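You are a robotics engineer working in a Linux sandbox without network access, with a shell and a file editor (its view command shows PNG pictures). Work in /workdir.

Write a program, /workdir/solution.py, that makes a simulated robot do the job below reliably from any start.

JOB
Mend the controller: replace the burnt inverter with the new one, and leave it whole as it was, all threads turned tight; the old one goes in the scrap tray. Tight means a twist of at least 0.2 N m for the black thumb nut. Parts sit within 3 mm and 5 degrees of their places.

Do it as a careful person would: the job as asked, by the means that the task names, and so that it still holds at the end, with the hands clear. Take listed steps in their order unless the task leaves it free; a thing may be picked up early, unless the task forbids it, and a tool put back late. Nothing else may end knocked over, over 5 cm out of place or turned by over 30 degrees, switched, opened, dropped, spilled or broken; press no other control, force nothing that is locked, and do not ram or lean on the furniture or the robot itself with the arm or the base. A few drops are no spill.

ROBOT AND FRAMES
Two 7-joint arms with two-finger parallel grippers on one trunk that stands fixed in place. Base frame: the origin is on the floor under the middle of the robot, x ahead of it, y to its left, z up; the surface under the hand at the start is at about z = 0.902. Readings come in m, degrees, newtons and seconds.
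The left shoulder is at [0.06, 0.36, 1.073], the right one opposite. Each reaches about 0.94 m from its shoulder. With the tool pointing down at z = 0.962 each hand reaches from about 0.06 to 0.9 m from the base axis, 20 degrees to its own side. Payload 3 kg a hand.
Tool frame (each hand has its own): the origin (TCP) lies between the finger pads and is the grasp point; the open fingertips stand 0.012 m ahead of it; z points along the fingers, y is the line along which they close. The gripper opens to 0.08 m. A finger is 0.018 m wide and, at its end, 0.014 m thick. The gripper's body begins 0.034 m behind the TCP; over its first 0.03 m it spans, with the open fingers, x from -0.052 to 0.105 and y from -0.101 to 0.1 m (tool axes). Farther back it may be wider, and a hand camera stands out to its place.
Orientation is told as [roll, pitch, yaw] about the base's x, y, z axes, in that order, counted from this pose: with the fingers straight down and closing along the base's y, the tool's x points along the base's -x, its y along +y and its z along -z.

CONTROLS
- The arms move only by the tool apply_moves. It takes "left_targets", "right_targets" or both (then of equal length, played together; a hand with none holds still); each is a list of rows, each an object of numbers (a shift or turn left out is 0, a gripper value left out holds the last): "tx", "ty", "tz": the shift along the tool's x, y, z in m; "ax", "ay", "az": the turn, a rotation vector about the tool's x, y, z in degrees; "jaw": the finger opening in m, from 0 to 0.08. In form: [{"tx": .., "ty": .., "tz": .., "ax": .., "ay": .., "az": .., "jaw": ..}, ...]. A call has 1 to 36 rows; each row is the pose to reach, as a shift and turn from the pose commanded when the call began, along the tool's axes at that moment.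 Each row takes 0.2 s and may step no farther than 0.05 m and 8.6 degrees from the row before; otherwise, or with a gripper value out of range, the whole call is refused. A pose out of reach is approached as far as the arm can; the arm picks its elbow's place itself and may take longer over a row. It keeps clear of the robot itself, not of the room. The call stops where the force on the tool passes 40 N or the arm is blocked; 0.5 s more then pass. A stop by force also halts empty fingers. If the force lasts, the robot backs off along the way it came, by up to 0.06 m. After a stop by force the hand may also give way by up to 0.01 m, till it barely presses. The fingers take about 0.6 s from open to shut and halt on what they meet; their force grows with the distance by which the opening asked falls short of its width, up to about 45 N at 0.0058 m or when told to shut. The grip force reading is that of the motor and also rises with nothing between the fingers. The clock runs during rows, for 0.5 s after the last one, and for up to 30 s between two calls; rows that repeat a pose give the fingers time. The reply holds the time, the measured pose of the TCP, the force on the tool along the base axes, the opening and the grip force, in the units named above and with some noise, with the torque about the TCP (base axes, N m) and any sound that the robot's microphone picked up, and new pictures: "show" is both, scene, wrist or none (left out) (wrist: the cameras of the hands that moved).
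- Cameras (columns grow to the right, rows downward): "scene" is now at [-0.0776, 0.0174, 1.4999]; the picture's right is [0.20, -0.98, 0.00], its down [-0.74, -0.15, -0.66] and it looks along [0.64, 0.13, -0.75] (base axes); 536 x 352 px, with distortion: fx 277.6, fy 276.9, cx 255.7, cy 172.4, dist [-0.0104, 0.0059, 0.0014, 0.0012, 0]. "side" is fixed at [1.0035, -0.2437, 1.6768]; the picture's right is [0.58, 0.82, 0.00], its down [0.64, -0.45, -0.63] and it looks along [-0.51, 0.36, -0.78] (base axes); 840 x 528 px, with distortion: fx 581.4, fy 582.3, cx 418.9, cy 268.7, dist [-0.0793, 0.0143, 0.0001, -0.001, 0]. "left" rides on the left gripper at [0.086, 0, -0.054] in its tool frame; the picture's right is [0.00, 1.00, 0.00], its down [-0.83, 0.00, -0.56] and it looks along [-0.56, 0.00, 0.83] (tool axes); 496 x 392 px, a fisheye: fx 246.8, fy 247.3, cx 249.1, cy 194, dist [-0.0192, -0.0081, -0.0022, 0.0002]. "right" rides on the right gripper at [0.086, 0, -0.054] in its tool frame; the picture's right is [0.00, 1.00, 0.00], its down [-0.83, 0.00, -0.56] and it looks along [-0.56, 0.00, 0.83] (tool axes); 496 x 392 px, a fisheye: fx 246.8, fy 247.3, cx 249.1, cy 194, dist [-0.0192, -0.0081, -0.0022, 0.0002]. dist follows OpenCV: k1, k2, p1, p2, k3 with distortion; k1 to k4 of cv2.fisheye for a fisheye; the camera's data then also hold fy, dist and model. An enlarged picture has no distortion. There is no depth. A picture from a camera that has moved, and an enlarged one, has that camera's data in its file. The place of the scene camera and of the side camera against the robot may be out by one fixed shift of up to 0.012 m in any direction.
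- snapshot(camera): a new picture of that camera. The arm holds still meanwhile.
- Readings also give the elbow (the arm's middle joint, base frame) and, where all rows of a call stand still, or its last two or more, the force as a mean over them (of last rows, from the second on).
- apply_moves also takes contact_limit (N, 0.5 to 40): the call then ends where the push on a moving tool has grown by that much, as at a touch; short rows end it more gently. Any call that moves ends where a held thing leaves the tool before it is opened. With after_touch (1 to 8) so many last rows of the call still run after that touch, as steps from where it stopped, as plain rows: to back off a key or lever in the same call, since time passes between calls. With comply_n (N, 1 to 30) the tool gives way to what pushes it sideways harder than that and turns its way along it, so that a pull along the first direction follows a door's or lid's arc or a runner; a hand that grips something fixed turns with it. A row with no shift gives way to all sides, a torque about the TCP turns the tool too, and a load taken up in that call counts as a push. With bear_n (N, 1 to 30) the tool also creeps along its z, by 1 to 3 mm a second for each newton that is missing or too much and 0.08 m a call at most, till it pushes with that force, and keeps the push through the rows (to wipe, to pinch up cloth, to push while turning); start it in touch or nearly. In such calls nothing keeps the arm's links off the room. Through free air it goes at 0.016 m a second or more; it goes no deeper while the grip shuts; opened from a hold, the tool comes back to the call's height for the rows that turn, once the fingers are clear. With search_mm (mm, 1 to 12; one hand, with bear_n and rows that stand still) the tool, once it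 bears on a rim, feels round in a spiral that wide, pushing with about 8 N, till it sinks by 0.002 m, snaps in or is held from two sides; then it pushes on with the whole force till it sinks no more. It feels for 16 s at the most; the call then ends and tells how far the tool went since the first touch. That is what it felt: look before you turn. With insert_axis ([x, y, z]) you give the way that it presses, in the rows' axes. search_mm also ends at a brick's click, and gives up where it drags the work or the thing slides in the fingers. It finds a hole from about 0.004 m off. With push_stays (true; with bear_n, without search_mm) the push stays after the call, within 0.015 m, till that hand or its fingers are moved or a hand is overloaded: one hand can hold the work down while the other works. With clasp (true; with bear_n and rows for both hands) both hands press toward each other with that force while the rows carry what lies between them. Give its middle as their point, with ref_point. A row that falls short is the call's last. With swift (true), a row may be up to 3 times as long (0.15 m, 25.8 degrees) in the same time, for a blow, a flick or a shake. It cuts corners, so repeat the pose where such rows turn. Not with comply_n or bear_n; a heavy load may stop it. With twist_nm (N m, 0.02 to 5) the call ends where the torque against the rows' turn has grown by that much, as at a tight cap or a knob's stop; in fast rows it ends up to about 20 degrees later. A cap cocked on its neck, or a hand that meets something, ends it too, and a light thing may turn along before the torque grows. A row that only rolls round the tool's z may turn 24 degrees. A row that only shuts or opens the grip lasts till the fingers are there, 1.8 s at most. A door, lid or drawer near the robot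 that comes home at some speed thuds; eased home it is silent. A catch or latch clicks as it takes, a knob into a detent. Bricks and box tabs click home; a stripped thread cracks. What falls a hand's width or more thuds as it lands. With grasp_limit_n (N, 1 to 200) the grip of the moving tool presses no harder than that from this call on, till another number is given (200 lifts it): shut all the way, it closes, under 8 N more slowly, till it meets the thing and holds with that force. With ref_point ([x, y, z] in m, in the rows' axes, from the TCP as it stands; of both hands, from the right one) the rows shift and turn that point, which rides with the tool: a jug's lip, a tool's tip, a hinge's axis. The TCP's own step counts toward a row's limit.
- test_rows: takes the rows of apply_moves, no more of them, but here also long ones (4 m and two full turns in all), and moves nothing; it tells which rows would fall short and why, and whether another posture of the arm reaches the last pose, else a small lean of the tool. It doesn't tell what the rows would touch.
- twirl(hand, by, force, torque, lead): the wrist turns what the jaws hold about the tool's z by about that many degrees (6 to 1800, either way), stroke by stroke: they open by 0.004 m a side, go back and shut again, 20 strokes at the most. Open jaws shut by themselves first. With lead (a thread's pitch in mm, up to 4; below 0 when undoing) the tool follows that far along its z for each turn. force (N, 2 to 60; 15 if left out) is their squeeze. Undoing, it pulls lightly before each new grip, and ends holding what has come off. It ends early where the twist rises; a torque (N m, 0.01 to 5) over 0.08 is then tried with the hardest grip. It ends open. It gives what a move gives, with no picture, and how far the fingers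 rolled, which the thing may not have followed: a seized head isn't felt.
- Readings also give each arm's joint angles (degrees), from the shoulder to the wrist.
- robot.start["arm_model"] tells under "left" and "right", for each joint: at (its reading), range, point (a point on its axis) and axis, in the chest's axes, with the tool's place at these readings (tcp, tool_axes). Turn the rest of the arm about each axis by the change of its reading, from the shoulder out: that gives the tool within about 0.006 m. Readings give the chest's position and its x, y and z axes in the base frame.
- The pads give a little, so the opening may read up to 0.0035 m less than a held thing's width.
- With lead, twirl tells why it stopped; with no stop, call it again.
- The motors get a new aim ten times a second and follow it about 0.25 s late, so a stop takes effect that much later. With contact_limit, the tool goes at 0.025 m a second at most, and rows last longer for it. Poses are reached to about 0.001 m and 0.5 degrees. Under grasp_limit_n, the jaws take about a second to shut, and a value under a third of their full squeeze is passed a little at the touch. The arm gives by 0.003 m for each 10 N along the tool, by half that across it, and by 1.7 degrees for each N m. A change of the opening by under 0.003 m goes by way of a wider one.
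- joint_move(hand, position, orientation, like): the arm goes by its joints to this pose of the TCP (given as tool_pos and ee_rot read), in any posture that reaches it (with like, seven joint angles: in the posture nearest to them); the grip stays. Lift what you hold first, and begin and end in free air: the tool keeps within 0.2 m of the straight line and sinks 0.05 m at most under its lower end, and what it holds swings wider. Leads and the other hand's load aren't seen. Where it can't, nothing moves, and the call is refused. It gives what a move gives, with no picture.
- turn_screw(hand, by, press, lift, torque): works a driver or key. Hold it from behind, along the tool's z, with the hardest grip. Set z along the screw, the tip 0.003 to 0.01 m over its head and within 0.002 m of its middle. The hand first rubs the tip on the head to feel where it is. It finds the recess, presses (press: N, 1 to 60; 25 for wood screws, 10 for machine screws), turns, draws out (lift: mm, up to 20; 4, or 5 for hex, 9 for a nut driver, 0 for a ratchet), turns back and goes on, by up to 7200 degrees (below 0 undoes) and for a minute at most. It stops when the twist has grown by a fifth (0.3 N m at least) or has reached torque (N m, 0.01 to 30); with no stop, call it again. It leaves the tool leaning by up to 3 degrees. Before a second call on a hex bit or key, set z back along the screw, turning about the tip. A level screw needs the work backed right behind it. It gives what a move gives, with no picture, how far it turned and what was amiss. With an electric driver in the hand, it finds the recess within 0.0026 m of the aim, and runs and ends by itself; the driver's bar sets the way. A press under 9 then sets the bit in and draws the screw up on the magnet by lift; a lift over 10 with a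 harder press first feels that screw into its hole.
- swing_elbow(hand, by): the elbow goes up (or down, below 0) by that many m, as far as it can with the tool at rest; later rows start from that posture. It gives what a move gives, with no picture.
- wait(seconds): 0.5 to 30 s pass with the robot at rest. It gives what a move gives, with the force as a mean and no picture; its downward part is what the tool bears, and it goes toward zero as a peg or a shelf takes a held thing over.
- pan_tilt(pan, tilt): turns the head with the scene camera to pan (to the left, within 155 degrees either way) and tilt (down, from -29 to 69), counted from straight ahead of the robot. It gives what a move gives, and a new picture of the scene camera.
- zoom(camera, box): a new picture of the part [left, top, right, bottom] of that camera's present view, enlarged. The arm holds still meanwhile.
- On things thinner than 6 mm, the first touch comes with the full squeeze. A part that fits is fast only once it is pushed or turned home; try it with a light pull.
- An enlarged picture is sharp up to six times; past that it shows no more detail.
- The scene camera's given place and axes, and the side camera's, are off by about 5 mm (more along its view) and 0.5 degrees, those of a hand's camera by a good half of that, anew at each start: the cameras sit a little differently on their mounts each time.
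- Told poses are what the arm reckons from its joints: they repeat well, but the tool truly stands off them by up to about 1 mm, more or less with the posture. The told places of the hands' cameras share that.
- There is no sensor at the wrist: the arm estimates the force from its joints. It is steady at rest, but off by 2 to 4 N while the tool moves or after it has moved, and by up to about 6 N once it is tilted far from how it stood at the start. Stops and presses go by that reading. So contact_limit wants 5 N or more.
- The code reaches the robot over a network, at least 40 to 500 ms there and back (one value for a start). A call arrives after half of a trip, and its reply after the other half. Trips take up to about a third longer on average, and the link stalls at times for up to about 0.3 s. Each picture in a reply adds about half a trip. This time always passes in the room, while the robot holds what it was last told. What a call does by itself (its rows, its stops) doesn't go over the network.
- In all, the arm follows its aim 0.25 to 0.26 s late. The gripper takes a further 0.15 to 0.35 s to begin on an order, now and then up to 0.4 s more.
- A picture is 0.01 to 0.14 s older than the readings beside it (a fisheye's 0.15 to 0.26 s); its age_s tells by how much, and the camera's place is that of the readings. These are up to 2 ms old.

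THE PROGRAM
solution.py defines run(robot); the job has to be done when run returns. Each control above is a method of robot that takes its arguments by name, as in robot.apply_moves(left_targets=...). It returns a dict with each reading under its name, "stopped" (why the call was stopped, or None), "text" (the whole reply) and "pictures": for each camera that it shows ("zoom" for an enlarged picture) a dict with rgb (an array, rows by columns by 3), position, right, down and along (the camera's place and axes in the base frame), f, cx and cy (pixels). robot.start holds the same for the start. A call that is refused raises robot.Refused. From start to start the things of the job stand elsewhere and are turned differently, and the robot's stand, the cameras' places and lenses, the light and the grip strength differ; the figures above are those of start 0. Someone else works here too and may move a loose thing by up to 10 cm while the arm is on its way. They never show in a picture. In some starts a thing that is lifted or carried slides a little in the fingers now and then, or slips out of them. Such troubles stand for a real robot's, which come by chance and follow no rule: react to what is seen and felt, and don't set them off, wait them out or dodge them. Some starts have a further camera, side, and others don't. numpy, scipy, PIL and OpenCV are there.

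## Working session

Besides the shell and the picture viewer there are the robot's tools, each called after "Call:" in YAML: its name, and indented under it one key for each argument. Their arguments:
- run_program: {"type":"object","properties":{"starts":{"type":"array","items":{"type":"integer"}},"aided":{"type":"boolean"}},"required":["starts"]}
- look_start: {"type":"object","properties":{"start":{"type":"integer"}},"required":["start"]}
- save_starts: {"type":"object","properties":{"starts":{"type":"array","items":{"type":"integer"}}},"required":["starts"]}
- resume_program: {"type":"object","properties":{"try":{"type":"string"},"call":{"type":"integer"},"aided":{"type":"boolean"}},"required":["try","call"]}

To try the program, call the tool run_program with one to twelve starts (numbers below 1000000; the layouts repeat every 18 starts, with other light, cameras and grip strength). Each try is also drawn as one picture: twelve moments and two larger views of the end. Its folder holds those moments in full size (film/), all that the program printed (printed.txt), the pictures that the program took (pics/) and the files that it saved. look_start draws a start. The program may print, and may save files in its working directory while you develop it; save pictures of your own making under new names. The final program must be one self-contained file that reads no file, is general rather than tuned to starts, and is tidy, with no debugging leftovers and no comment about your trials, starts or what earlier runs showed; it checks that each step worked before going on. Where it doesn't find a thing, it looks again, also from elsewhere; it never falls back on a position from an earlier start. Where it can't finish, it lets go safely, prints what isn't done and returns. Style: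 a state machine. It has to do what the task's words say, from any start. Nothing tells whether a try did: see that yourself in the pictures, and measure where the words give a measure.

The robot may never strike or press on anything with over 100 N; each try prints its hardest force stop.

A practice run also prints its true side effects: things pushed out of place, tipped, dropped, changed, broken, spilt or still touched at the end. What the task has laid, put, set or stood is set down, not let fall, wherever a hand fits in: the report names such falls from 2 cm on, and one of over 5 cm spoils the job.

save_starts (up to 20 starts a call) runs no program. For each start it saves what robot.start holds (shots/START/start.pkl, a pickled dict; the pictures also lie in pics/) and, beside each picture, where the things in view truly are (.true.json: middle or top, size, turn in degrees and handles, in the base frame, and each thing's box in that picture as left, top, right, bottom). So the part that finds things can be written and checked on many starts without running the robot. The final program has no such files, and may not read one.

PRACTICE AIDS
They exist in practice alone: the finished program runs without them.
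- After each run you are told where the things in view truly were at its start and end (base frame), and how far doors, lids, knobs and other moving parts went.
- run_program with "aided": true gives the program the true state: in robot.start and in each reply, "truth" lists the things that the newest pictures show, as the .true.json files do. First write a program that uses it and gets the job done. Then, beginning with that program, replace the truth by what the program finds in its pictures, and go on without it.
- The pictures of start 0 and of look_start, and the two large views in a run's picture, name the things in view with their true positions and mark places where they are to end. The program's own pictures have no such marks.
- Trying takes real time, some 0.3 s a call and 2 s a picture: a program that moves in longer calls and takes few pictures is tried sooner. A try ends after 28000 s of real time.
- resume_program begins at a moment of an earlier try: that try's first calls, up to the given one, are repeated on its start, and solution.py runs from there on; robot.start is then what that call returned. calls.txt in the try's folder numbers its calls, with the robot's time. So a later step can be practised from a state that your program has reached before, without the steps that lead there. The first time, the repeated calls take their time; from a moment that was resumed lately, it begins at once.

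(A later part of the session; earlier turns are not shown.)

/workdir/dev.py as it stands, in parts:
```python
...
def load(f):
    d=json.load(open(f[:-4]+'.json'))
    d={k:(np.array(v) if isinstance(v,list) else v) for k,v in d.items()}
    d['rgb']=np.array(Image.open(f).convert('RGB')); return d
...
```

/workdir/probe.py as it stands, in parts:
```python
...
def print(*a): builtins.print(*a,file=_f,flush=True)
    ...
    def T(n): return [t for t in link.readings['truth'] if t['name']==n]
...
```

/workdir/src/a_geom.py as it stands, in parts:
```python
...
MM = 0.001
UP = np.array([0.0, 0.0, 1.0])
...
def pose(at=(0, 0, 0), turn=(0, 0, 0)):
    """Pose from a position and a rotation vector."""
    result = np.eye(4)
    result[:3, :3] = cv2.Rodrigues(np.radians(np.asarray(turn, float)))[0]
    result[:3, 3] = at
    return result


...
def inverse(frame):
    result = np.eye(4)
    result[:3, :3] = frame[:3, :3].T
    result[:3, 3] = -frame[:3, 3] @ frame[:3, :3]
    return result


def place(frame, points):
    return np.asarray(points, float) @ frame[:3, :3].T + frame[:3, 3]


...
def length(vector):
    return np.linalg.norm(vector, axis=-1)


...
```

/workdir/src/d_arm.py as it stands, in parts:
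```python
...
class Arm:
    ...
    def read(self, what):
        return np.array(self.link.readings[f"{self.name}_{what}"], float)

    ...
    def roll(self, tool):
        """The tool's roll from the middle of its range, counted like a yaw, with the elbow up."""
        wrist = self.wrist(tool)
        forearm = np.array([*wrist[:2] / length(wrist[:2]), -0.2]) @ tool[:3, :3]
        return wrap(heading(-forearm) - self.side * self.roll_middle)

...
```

View /workdir/v/m.png

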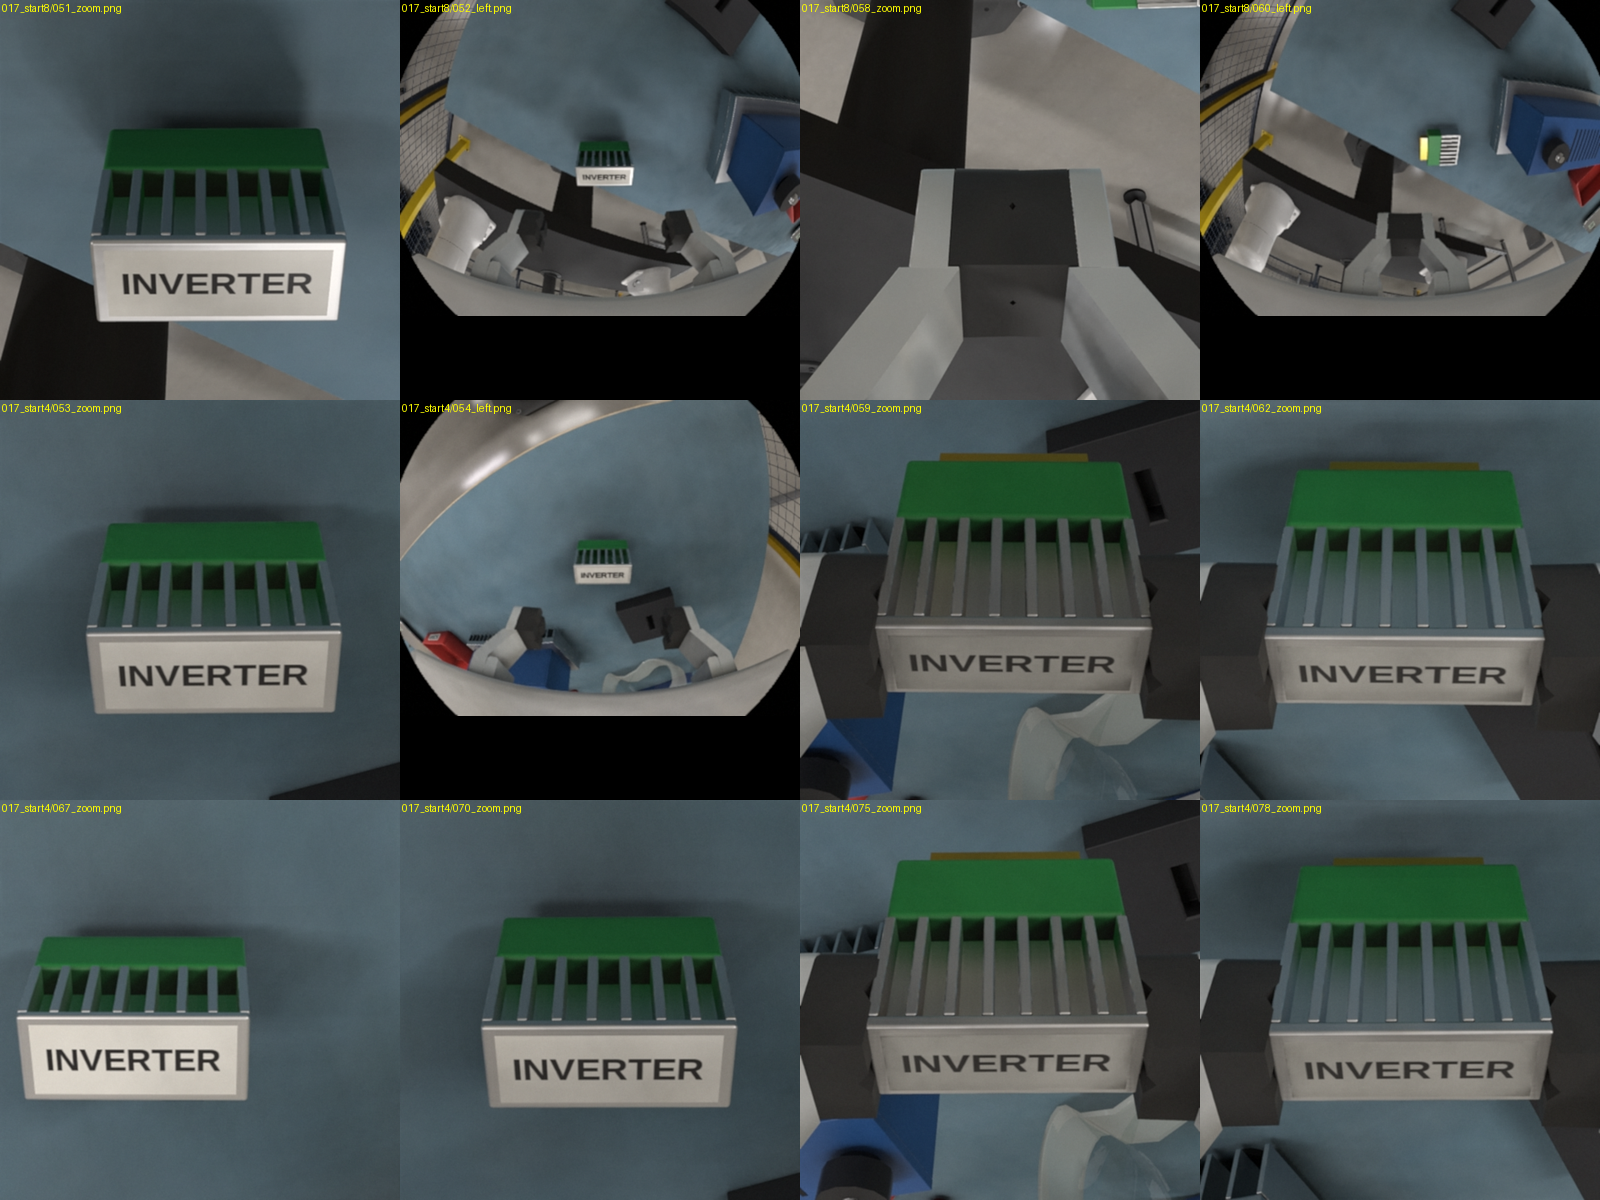

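```bash
cd /workdir
cat > dat.py <<'E'
import pickle,glob,numpy as np,cv2
def data(s):
    f=glob.glob(f'/workdir/runs/01[678]_start{s}/data.pkl')[0]
    return pickle.load(open(f,'rb'))
def sheet(ims,cols,w,out='/workdir/v/m.png'):
    ims=[cv2.resize(i,(w,int(i.shape[0]*w/i.shape[1])),interpolation=cv2.INTER_AREA) for i in ims]
    ims=[np.dstack([i]*3) if i.ndim==2 else i for i in ims]
    h=max(i.shape[0] for i in ims); R=(len(ims)+cols-1)//cols
    S=np.zeros((R*h,cols*w,3),np.uint8)
    for k,i in enumerate(ims): S[k//cols*h:k//cols*h+i.shape[0],k%cols*w:k%cols*w+w]=i
    cv2.imwrite(out,S[...,::-1])
E
python - <<'E'
from dat import *
ims=[]
for s in (1,3,6,9):
    D=data(s)
    ims+=[d['pic']['rgb'] for d in D if d['tag'] in('open','shut')]
print({k:v for k,v in D[1]['pic'].items() if k!='rgb'}); print({k:v for k,v in D[0]['pic'].items() if k!='rgb'})
print(D[0]['truth'][:3])
sheet(ims,6,300)
E
```

```text
{'position': array([0.5369, 0.1433, 1.3217]), 'right': array([-0.0042,  1.    , -0.0024]), 'down': array([0.9694, 0.0047, 0.2455]), 'along': array([ 0.2455, -0.0012, -0.9694]), 'f': 916.7, 'cx': 772.7, 'cy': -199.8, 'age_s': 0.235}
{'position': array([0.5368, 0.1433, 1.3218]), 'right': array([-0.0042,  1.    , -0.0024]), 'down': array([0.9693, 0.0047, 0.2455]), 'along': array([ 0.2456, -0.0012, -0.9694]), 'f': 246.8, 'cx': 249.1, 'cy': 194.0, 'fy': 247.3, 'dist': array([-0.0192, -0.0081, -0.0022,  0.0002]), 'model': 'fisheye', 'age_s': 0.232}
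[{'name': 'motor controller base', 'centre': [0.741, -0.114, 0.95], 'size': [0.17, 0.084, 0.096], 'yaw': -91.0, 'tilt': 0, 'foot_top_z': [0.902, 0.998]}, {'name': 'inverter', 'centre': [0.659, -0.048, 0.923], 'size': [0.016, 0.038, 0.042], 'yaw': -19.0, 'tilt': 0, 'foot_top_z': [0.902, 0.944]}, {'name': 'blue controller cover', 'centre': [0.741, -0.114, 0.953], 'size': [0.154, 0.058, 0.054], 'yaw': -91.0, 'tilt': 0, 'foot_top_z': [0.926, 0.98]}]
```

View /workdir/v/m.png

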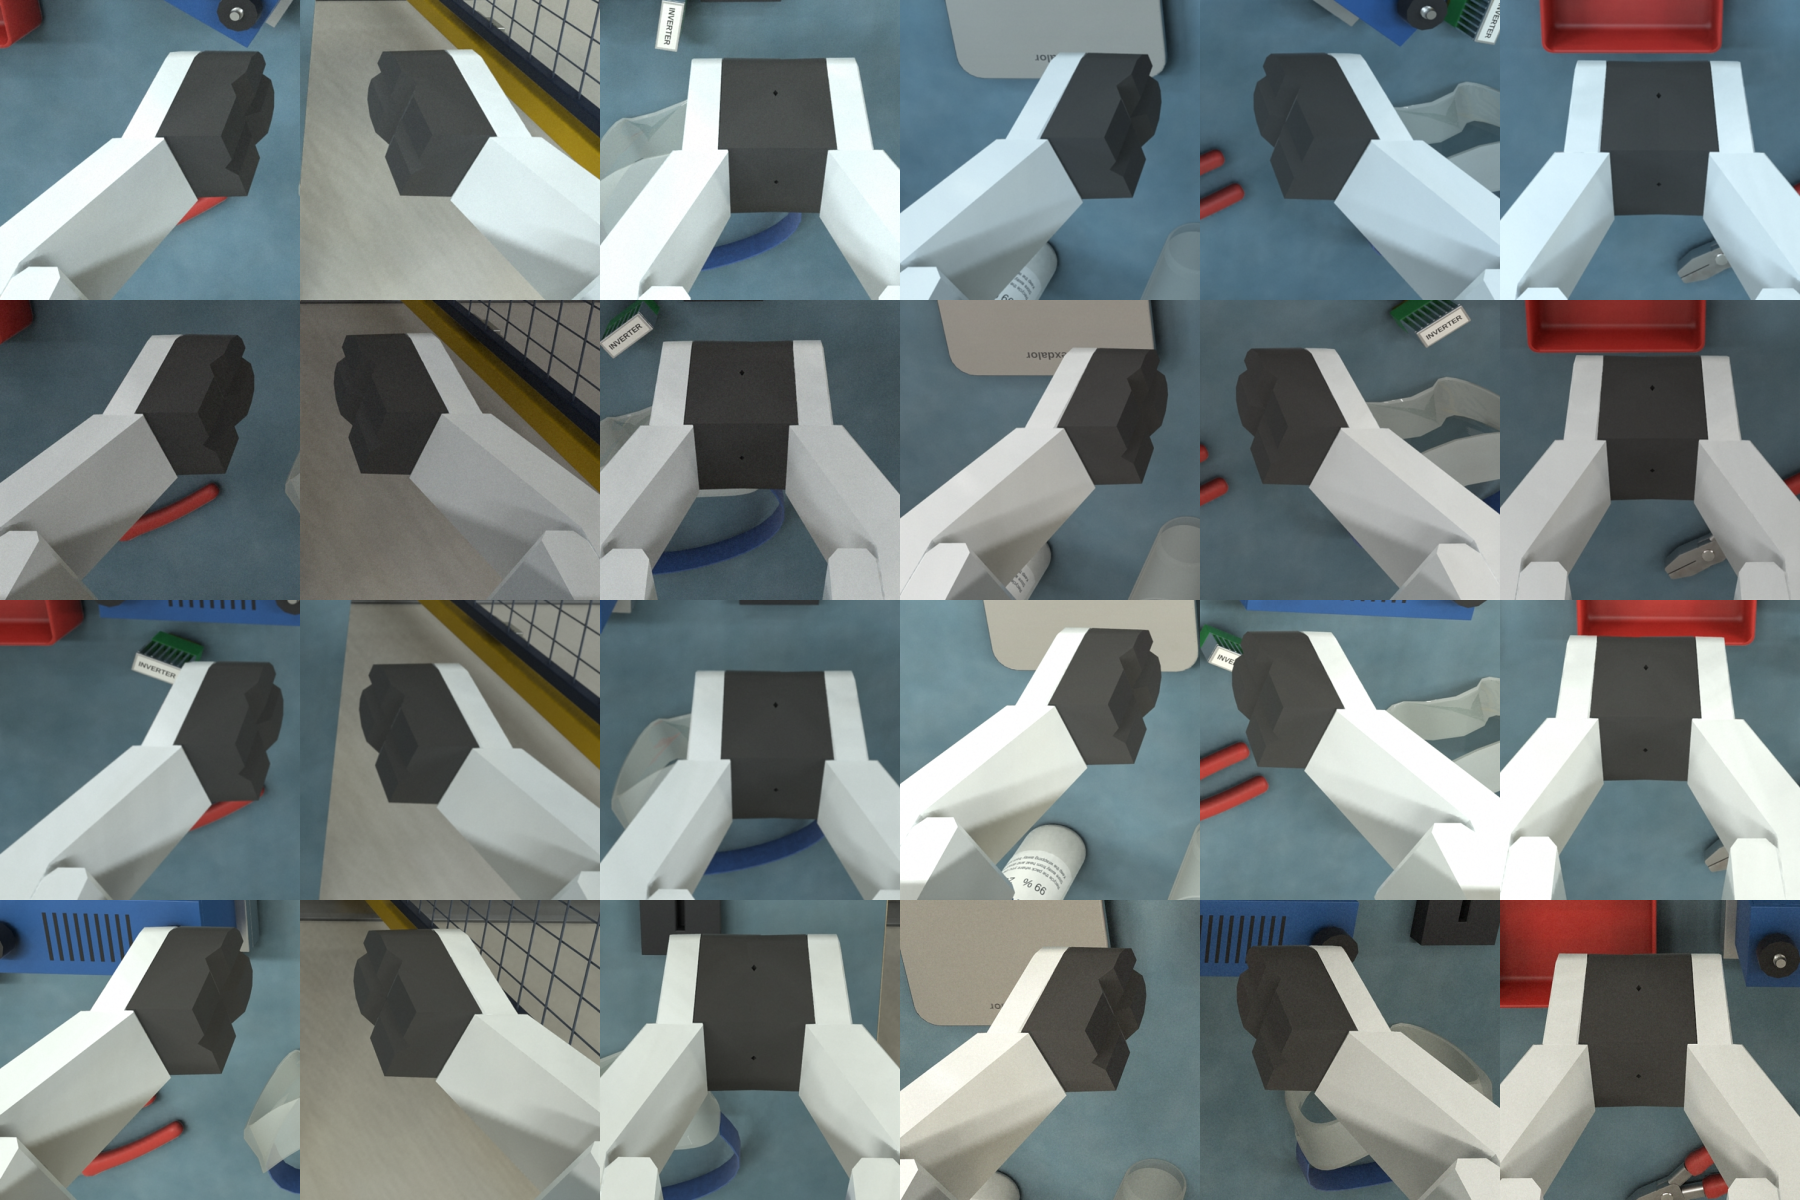

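```bash
cd /workdir && python - <<'E'
from dat import *
ims=[]
for s in (1,3,7,9):
    D=data(s)
    ims+=[d['pic']['rgb'] for d in D if d['tag']=='wide'][:4]
    print(s,set(d['pic']['rgb'].shape for d in D))
sheet(ims,4,480)
E
```

```text
1 {(496, 496, 3), (392, 496, 3)}
3 {(496, 496, 3), (392, 496, 3)}
7 {(496, 496, 3), (392, 496, 3)}
9 {(496, 496, 3), (392, 496, 3)}
```

View /workdir/v/m.png

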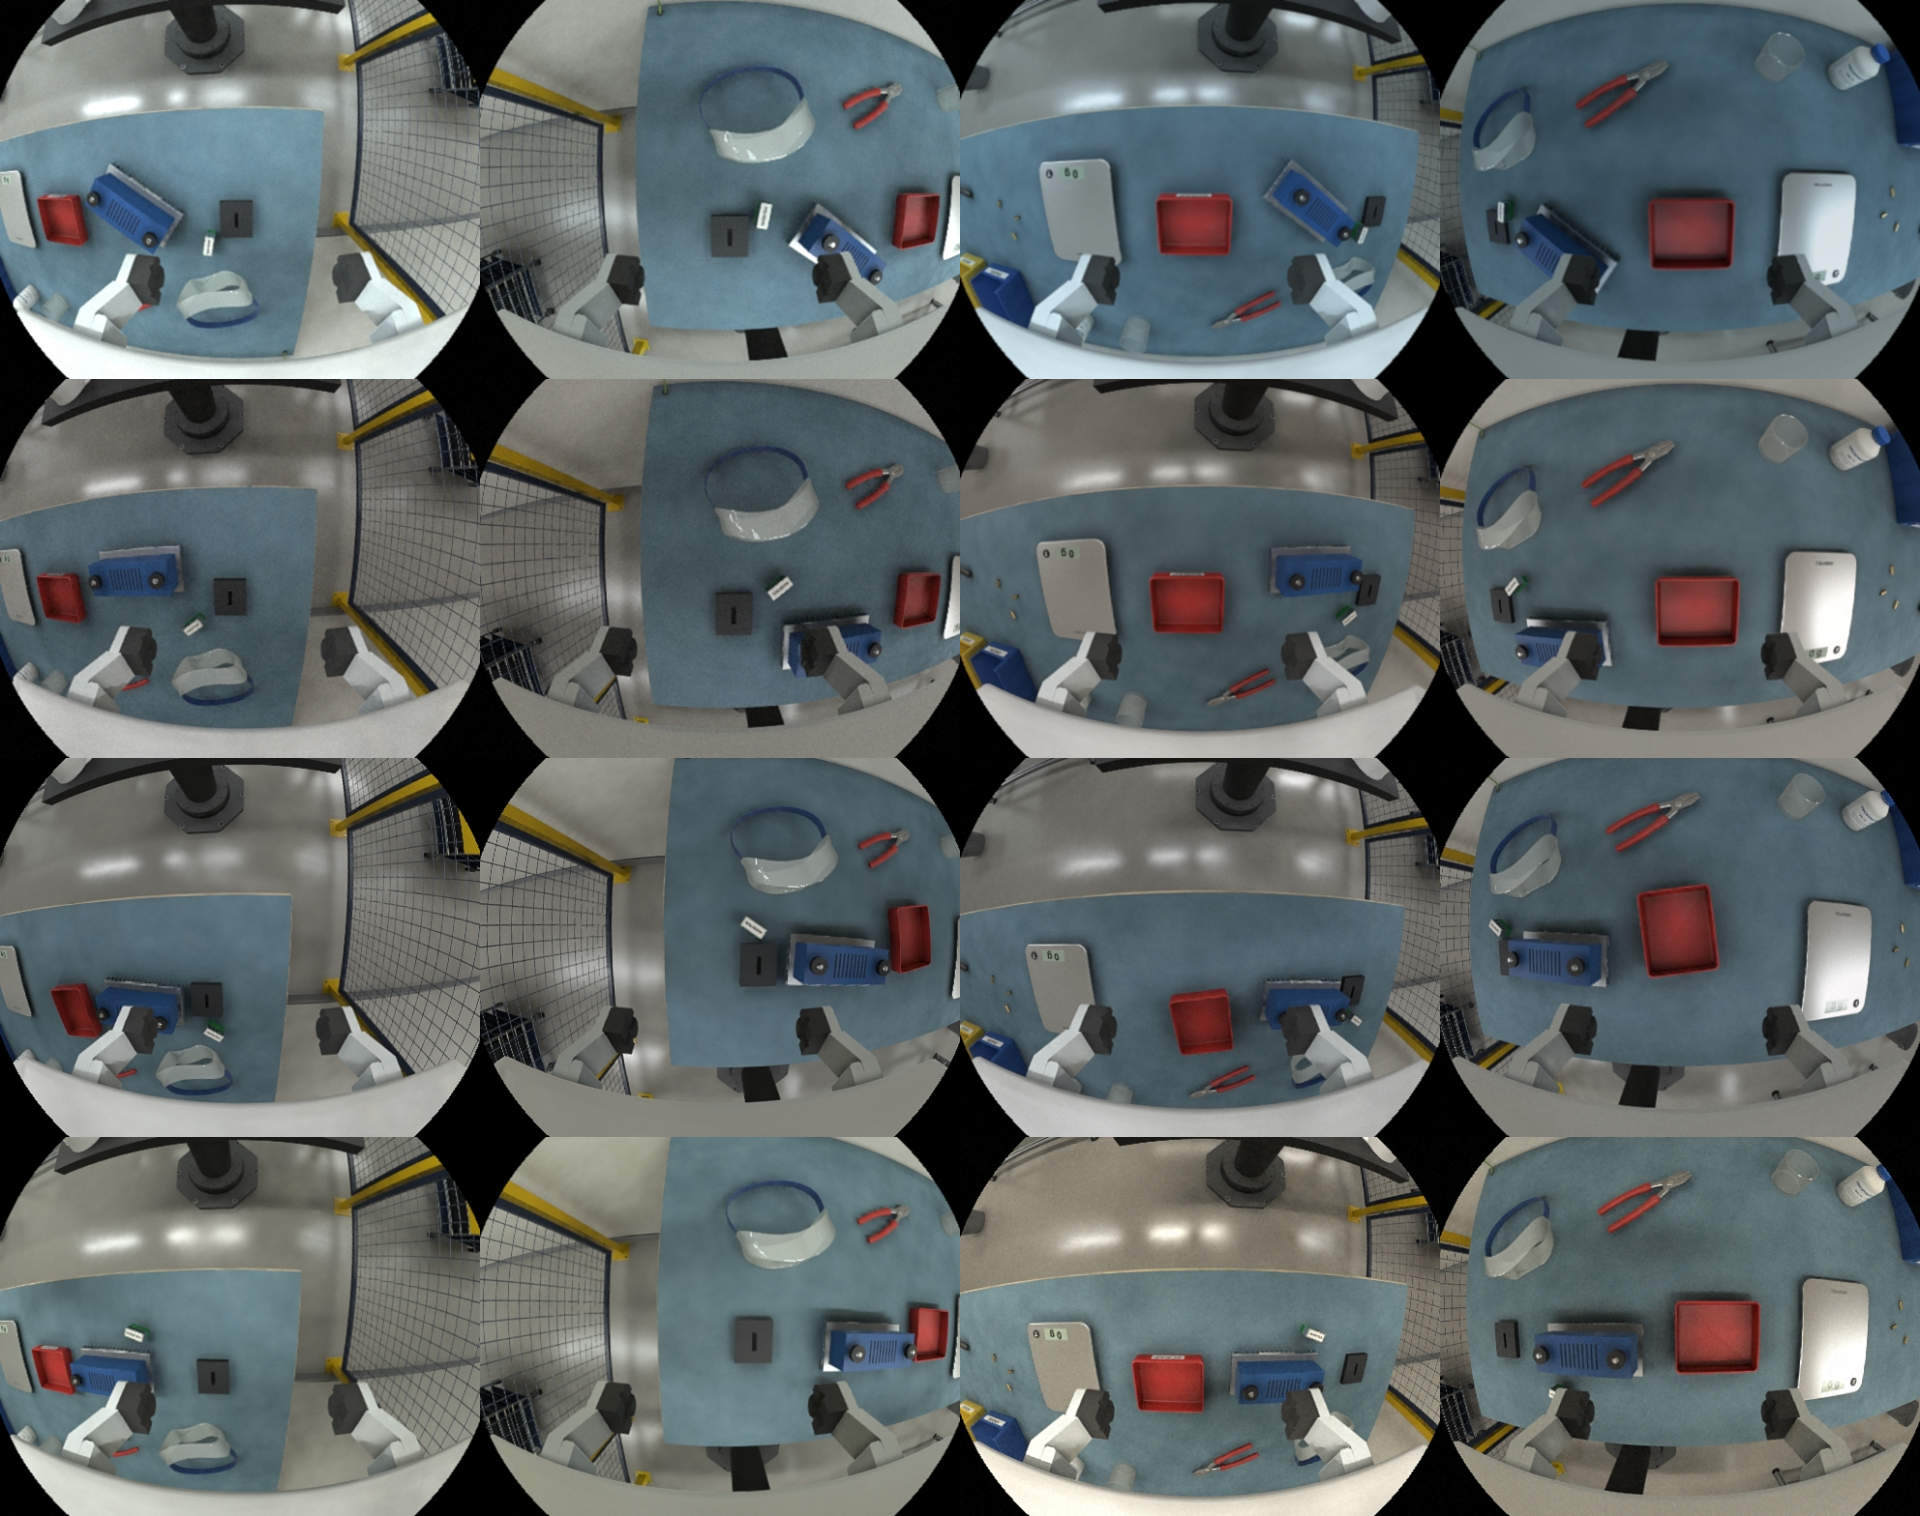

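```bash
cd /workdir && cat > src/b_shape.py <<'E'
# ---------------------------------------------------------------- solid models

class Prism:
    """A convex upright prism, given in millimetres."""

    def __init__(self, outline, low, high, colour=None, edges=True, smooth=False):
        outline, low, high = np.array(outline) * MM, low * MM, high * MM
        self.colour = colour
        rings = [np.column_stack([outline, np.full(len(outline), z)]) for z in (low, high)]
        self.corners = np.vstack(rings)
        sides = np.cross(np.roll(rings[0], -1, axis=0) - rings[0], UP)
        self.normals = np.vstack([sides / length(sides)[:, None], UP, -UP])
        self.offsets = (self.corners @ self.normals.T).max(axis=0)
        self.lines = loop(rings[0]) + loop(rings[1]) + ([] if smooth else list(zip(*rings))) if edges else []
        ends = zip(self.corners.min(axis=0), self.corners.max(axis=0))
        grid = np.array(list(itertools.product(
            *(np.linspace(a, b, int((b - a) / (5 * MM)) + 3) for a, b in ends))))
        depth = self.distance(grid)
        self.skin = np.vstack([self.corners, grid[(depth < 1e-6) & (depth > -2 * MM)]])

    def distance(self, points):
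        return (points @ self.normals.T - self.offsets).max(axis=-1)

    def crossed(self, eye, points, grown):
        """Where, as a part of the way, sight lines from the eye enter the prism; inf if they miss."""
        room = self.offsets + grown - self.normals @ eye
        rate = (points - eye) @ self.normals.T + 1e-12
        enter = np.where(rate < 0, room / rate, 0).max(axis=-1)
        leave = np.where(rate > 0, room / rate, np.inf).min(axis=-1)
        return np.where(enter < leave, enter, np.inf)


def loop(points):
    return list(zip(points, np.roll(points, -1, axis=0)))


def oblong(size_x, size_y, x=0, y=0):
    return np.array([(1, 1), (-1, 1), (-1, -1), (1, -1)]) * (size_x / 2, size_y / 2) + (x, y)


def disc(diameter, x=0, sides=16):
    angles = 2 * np.pi * np.arange(sides) / sides
    return diameter / 2 * np.column_stack([np.cos(angles), np.sin(angles)]) + (x, 0)


def drawn(outline, z):
    """The lines of an outline that is painted on, or cut into, a level face."""
    return loop(np.column_stack([outline, np.full(len(outline), z)]) * MM)


class Shape:
    """Prisms, and points spread along their edges and along further lines."""

    def __init__(self, prisms, lines=(), spacing=2):
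        self.prisms = prisms
        self.corners = np.vstack([prism.corners for prism in prisms])
        self.skin = np.vstack([prism.skin for prism in prisms])
        points, tangents = [], []
        for start, end in itertools.chain(lines, *(prism.lines for prism in prisms)):
            count = max(1, round(length(end - start) / (spacing * MM)))
            points += [start + (end - start) * (step + 0.5) / count for step in range(count)]
            tangents += [(end - start) / length(end - start)] * count
        self.points, self.tangents = np.array(points), np.array(tangents)

    def distance(self, frame, points):
        points = place(inverse(frame), points)
        return np.min([prism.distance(points) for prism in self.prisms], axis=0)

    def crossed(self, frame, eye, points, grown=0.0):
        eye, points = place(inverse(frame), eye), place(inverse(frame), points)
        return np.array([prism.crossed(eye, points, grown) for prism in self.prisms])

    def hides(self, frame, eye, points, grown):
        return self.crossed(frame, eye, points, grown).min(axis=0) < 1


E
cat > src/c_see.py <<'E'
# ---------------------------------------------------------------- pictures

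def camera_frame(picture):
    frame = np.eye(4)
    frame[:3] = np.column_stack([picture[key] for key in ("right", "down", "along", "position")])
    return frame


class View:
    """A picture, its camera, and the (shape, pose) pairs that stood before it."""

    def __init__(self, picture, frame, blockers=()):
        self.frame, self.eye, self.blockers = frame, frame[:3, 3], list(blockers)
        self.rgb = np.float32(picture["rgb"])
        self.size = np.array(self.rgb.shape[1::-1])
        self.focal = np.array([picture["f"], picture.get("fy", picture["f"])])
        self.centre = np.array([picture["cx"], picture["cy"]])
        self.fisheye = picture["dist"] if picture.get("model") == "fisheye" else None
        smooth = cv2.GaussianBlur(np.sqrt(self.rgb + 4), (0, 0), 1.4 if self.fisheye is None else 0.7)
        self.slopes = [cv2.Sobel(smooth, cv2.CV_32F, *order) for order in ((1, 0), (0, 1))]

    def project(self, points):
        """Pixels of points; those outside the lens' field land far off the picture."""
        local = place(inverse(self.frame), points)
        aside = length(local[..., :2]) + 1e-12
        angle = np.arctan2(aside, local[..., 2])
        if self.fisheye is None:
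            radius = np.tan(angle)
        else:
            radius = angle * np.polyval([*self.fisheye[::-1], 1], angle ** 2)
        radius = np.where(angle < 1.05, radius, 10)
        return local[..., :2] * (radius / aside)[..., None] * self.focal + self.centre

    def shows(self, points):
        pixels = self.project(points)
        shown = ((pixels > 2) & (pixels < self.size - 3)).all(axis=-1)
        for shape, frame in self.blockers:
            shown[shown] = ~shape.hides(frame, self.eye, points[shown], -0.3 * MM)
        return shown

    def edges(self, shape, frame):
        """The shape's edge points in sight, and the edges' normals in the picture."""
        points = place(frame, shape.points)
        keep = self.shows(points) & ~shape.hides(frame, self.eye, points, -0.15 * MM)
        along = self.project(place(frame, shape.points + MM * shape.tangents)) - self.project(points)
        normals = along[:, ::-1] * (1, -1) / (length(along)[:, None] + 1e-9)
        return shape.points[keep], normals[keep]

    def edge_profiles(self, pixels, normals, reach):
        """Strength (0 to 1) of the edges that cross each normal, pixel by pixel."""
        spots = pixels[:, None] + np.arange(-reach, reach + 1)[:, None] * normals[:, None]
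        slope_x, slope_y = (sample(slope, spots) for slope in self.slopes)
        x, y = normals.T[:, :, None, None]
        across, along = length(slope_x * x + slope_y * y), length(slope_x * y - slope_y * x)
        peak = across >= ndimage.maximum_filter1d(across, 3, axis=1)
        strength = np.maximum(across - 1.5 * along - 0.15, 0) * peak
        return strength / (strength + 0.6)


def sample(image, pixels):
    return cv2.remap(image, np.float32(pixels), None, cv2.INTER_LINEAR)


def nudged(frame, change):
    """Shifts and turns a pose about its own origin, along the base's axes."""
    result = pose(turn=change[3:]) @ frame
    result[:3, 3] = frame[:3, 3] + change[:3]
    return result


def edge_table(shape, frame, view, spread):
    """Support for each edge point by its offset, and how each of the spreads offsets it."""
    points, normals = view.edges(shape, frame)
    if len(points) < 8:
        return None
    pixels = view.project(place(frame, points))
    moved = [view.project(place(nudged(frame, change), points)) for change in np.diag(spread) / 100]
    rates = 100 * ((moved - pixels) * normals).sum(axis=-1)
    sway = np.minimum(length(rates.T), 80)
    width = max(1.0, np.median(sway) / 6)
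    peaks = view.edge_profiles(pixels, normals, int(2.5 * sway.max() + 3 * width))
    bell = -0.5 * (np.arange(-int(3 * width), int(3 * width) + 1) / width) ** 2
    table = np.exp(ndimage.grey_dilation(np.log(peaks + 1e-4), structure=bell[None]))
    return table, rates


def support(tables, changes):
    total = 0
    for table, rates in tables:
        count, span = table.shape
        spot = np.clip(np.float32(changes @ rates) + span // 2, 0, span - 1.01)
        index, part = spot.astype(int) + np.arange(count) * span, spot % 1
        total += (table.take(index) * (1 - part) + table.take(index + 1) * part).sum(axis=-1)
    return total / sum(len(table) for table, _ in tables)


def fit_edges(shape, guess, views, spread, stages=(1, 0.4, 0.15, 0.06)):
    """The pose near a guess where the shape's edges match the pictures, and the share that do.

    The spread tells how far off the guess may be: three shifts in mm, three turns in degrees.
    """
    spread = np.multiply(spread, [MM, MM, MM, 1, 1, 1])
    dice = np.random.default_rng(0)
    found, match = np.zeros(6), 0.0
    for stage in stages:
        tables = [edge_table(shape, nudged(guess, found * spread), view, stage * spread) for view in views]
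        tables = [table for table in tables if table]
        if not tables:
            return guess, 0.0
        best = np.zeros((1, 6))
        for scatter in (1, 0.5, 0.3, 0.15, 0.08):
            parents = best[dice.integers(len(best), size=500)]
            tries = np.vstack([best, parents + scatter * dice.normal(size=parents.shape) * (spread > 0)])
            merit = support(tables, tries) - 0.004 * length(found + stage * tries) ** 2
            best = tries[np.argsort(-merit)[:25]]
        found, match = found + stage * best[0], support(tables, best[0])
    return nudged(guess, found * spread), match


E
cat > vis.py <<'E'
import glob
for f in sorted(glob.glob('/workdir/src/*.py')): exec(compile(open(f).read(),f,'exec'))
from dat import *
np.set_printoptions(precision=2,suppress=True,linewidth=160)
def over(view,items,scale=1):
    im=cv2.resize(np.uint8(view.rgb),None,fx=scale,fy=scale,interpolation=cv2.INTER_CUBIC)
    for k,(sh,fr) in enumerate(items):
        p,n=view.edges(sh,fr)
        for u in view.project(place(fr,p)): cv2.circle(im,tuple(np.int32(((u+.5)*scale-.5)*16)),20,[(255,255,0),(255,0,255),(0,255,255),(255,80,0)][k%4],-1,cv2.LINE_AA,4)
    return im
def tr(d,n): return [t for t in d['truth'] if t['name']==n]
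E
python - <<'E'
from vis import *
# back-project fingers onto plane x=9mm, averaged over starts after nominal mount
ims=[]
for s in (1,6):
  D=data(s)
  for d in [d for d in D if d['tag'] in('open','shut')][1:3]:
    v=View(d['pic'],inverse(d['tool'])@camera_frame(d['pic'])); w=d['width']/2
    y,z=np.meshgrid(np.arange(-10,35,.05),np.arange(20,-30,-.05))
    P=np.dstack([0*y+9,y+w*1000,z])*MM
    im=np.uint8(sample(v.rgb,v.project(P)))
    for t in range(-10,35,5): cv2.line(im,((t+10)*20,0),((t+10)*20,1000),(255,255,0),1); cv2.putText(im,str(t),((t+10)*20,20),0,.7,(255,0,0),2)
    for t in range(-30,20,5): cv2.line(im,(0,(20-t)*20),(900,(20-t)*20),(255,255,0),1); cv2.putText(im,str(t),(0,(20-t)*20),0,.7,(255,0,0),2)
    ims.append(im); print(v.frame*1000,d['width'])
sheet(ims[:2],2,900)
E
```

```text
[[  -0.81 -827.14 -562.19   86.3 ]
 [1000.01   -0.75   -0.36   -0.32]
 [   0.   -562.1   827.11  -54.36]
 [   0.      0.      0.   1000.  ]] 0.08
[[  -1.05 -827.31 -561.71   86.56]
 [1000.01   -1.15   -0.06   -0.62]
 [  -0.51 -561.64  827.28  -54.8 ]
 [   0.      0.      0.   1000.  ]] 0.0
[[   1.2  -828.83 -559.64   85.55]
 [1000.      0.65    1.19    0.51]
 [  -0.62 -559.65  828.83  -54.01]
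 [   0.      0.      0.   1000.  ]] 0.08
[[   1.09 -826.78 -562.5    86.34]
 [1000.      1.62   -0.26    0.5 ]
 [   1.1  -562.5   826.78  -54.77]
 [   0.      0.      0.   1000.  ]] 0.0
```

View /workdir/v/m.png

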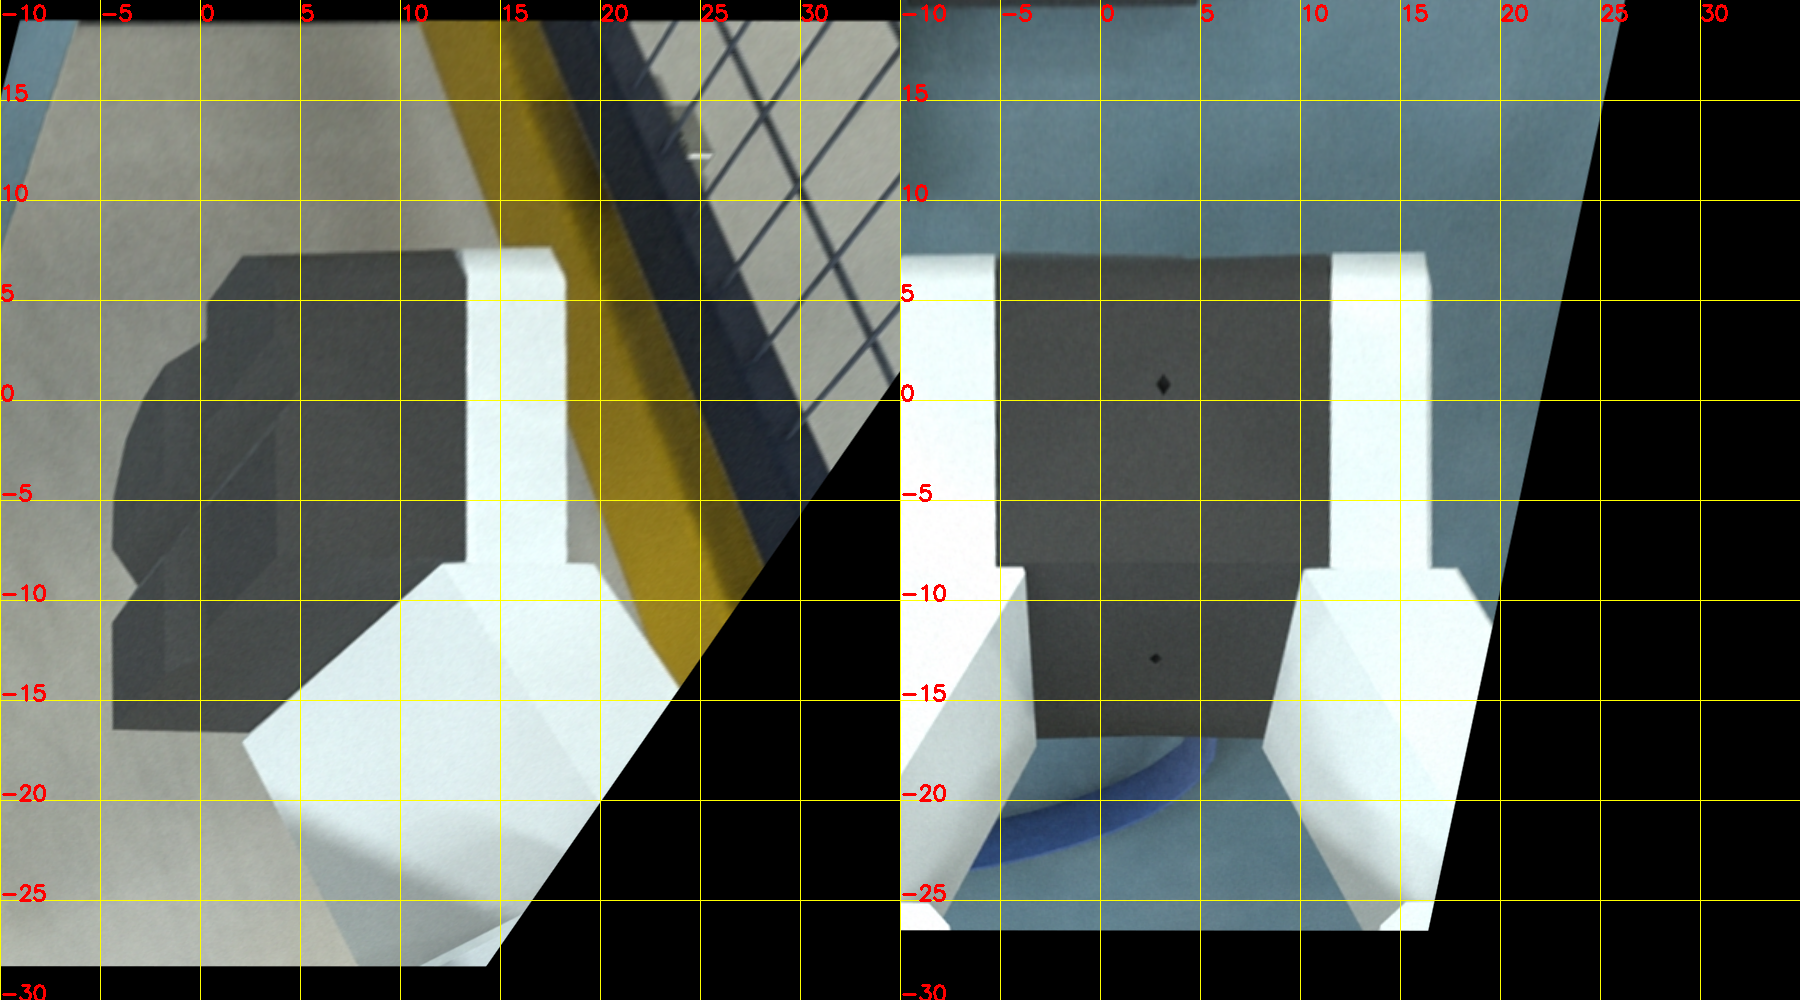

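```bash
cd /workdir && python - <<'E'
from vis import *
ims=[]
for s in (3,9):
  D=data(s)
  ims+=[d['pic']['rgb'] for d in D if d['tag']=='nut']
ims+=[d['pic']['rgb'] for d in D if d['tag']=='ctl']
sheet(ims,4,450)
E
ls runs/006_start0/pics runs/011_start0/pics runs/012_start0/pics runs/013_start0/pics | grep -v json | tr '\n' ' '
```

```text
runs/006_start0/pics: 072_zoom.png 080_zoom.png 082_zoom.png 084_zoom.png 088_left.png 096_zoom.png 098_zoom.png 100_zoom.png  runs/011_start0/pics: 103_zoom.png 124_zoom.png 137_zoom.png  runs/012_start0/pics: 138_zoom.png 144_zoom.png 151_zoom.png 153_zoom.png 155_zoom.png 164_zoom.png 181_zoom.png  runs/013_start0/pics: 182_zoom.png 193_zoom.png 195_zoom.png 197_zoom.png 207_zoom.png 209_zoom.png 213_zoom.png 221_zoom.png 228_zoom.png 233_zoom.png 
```

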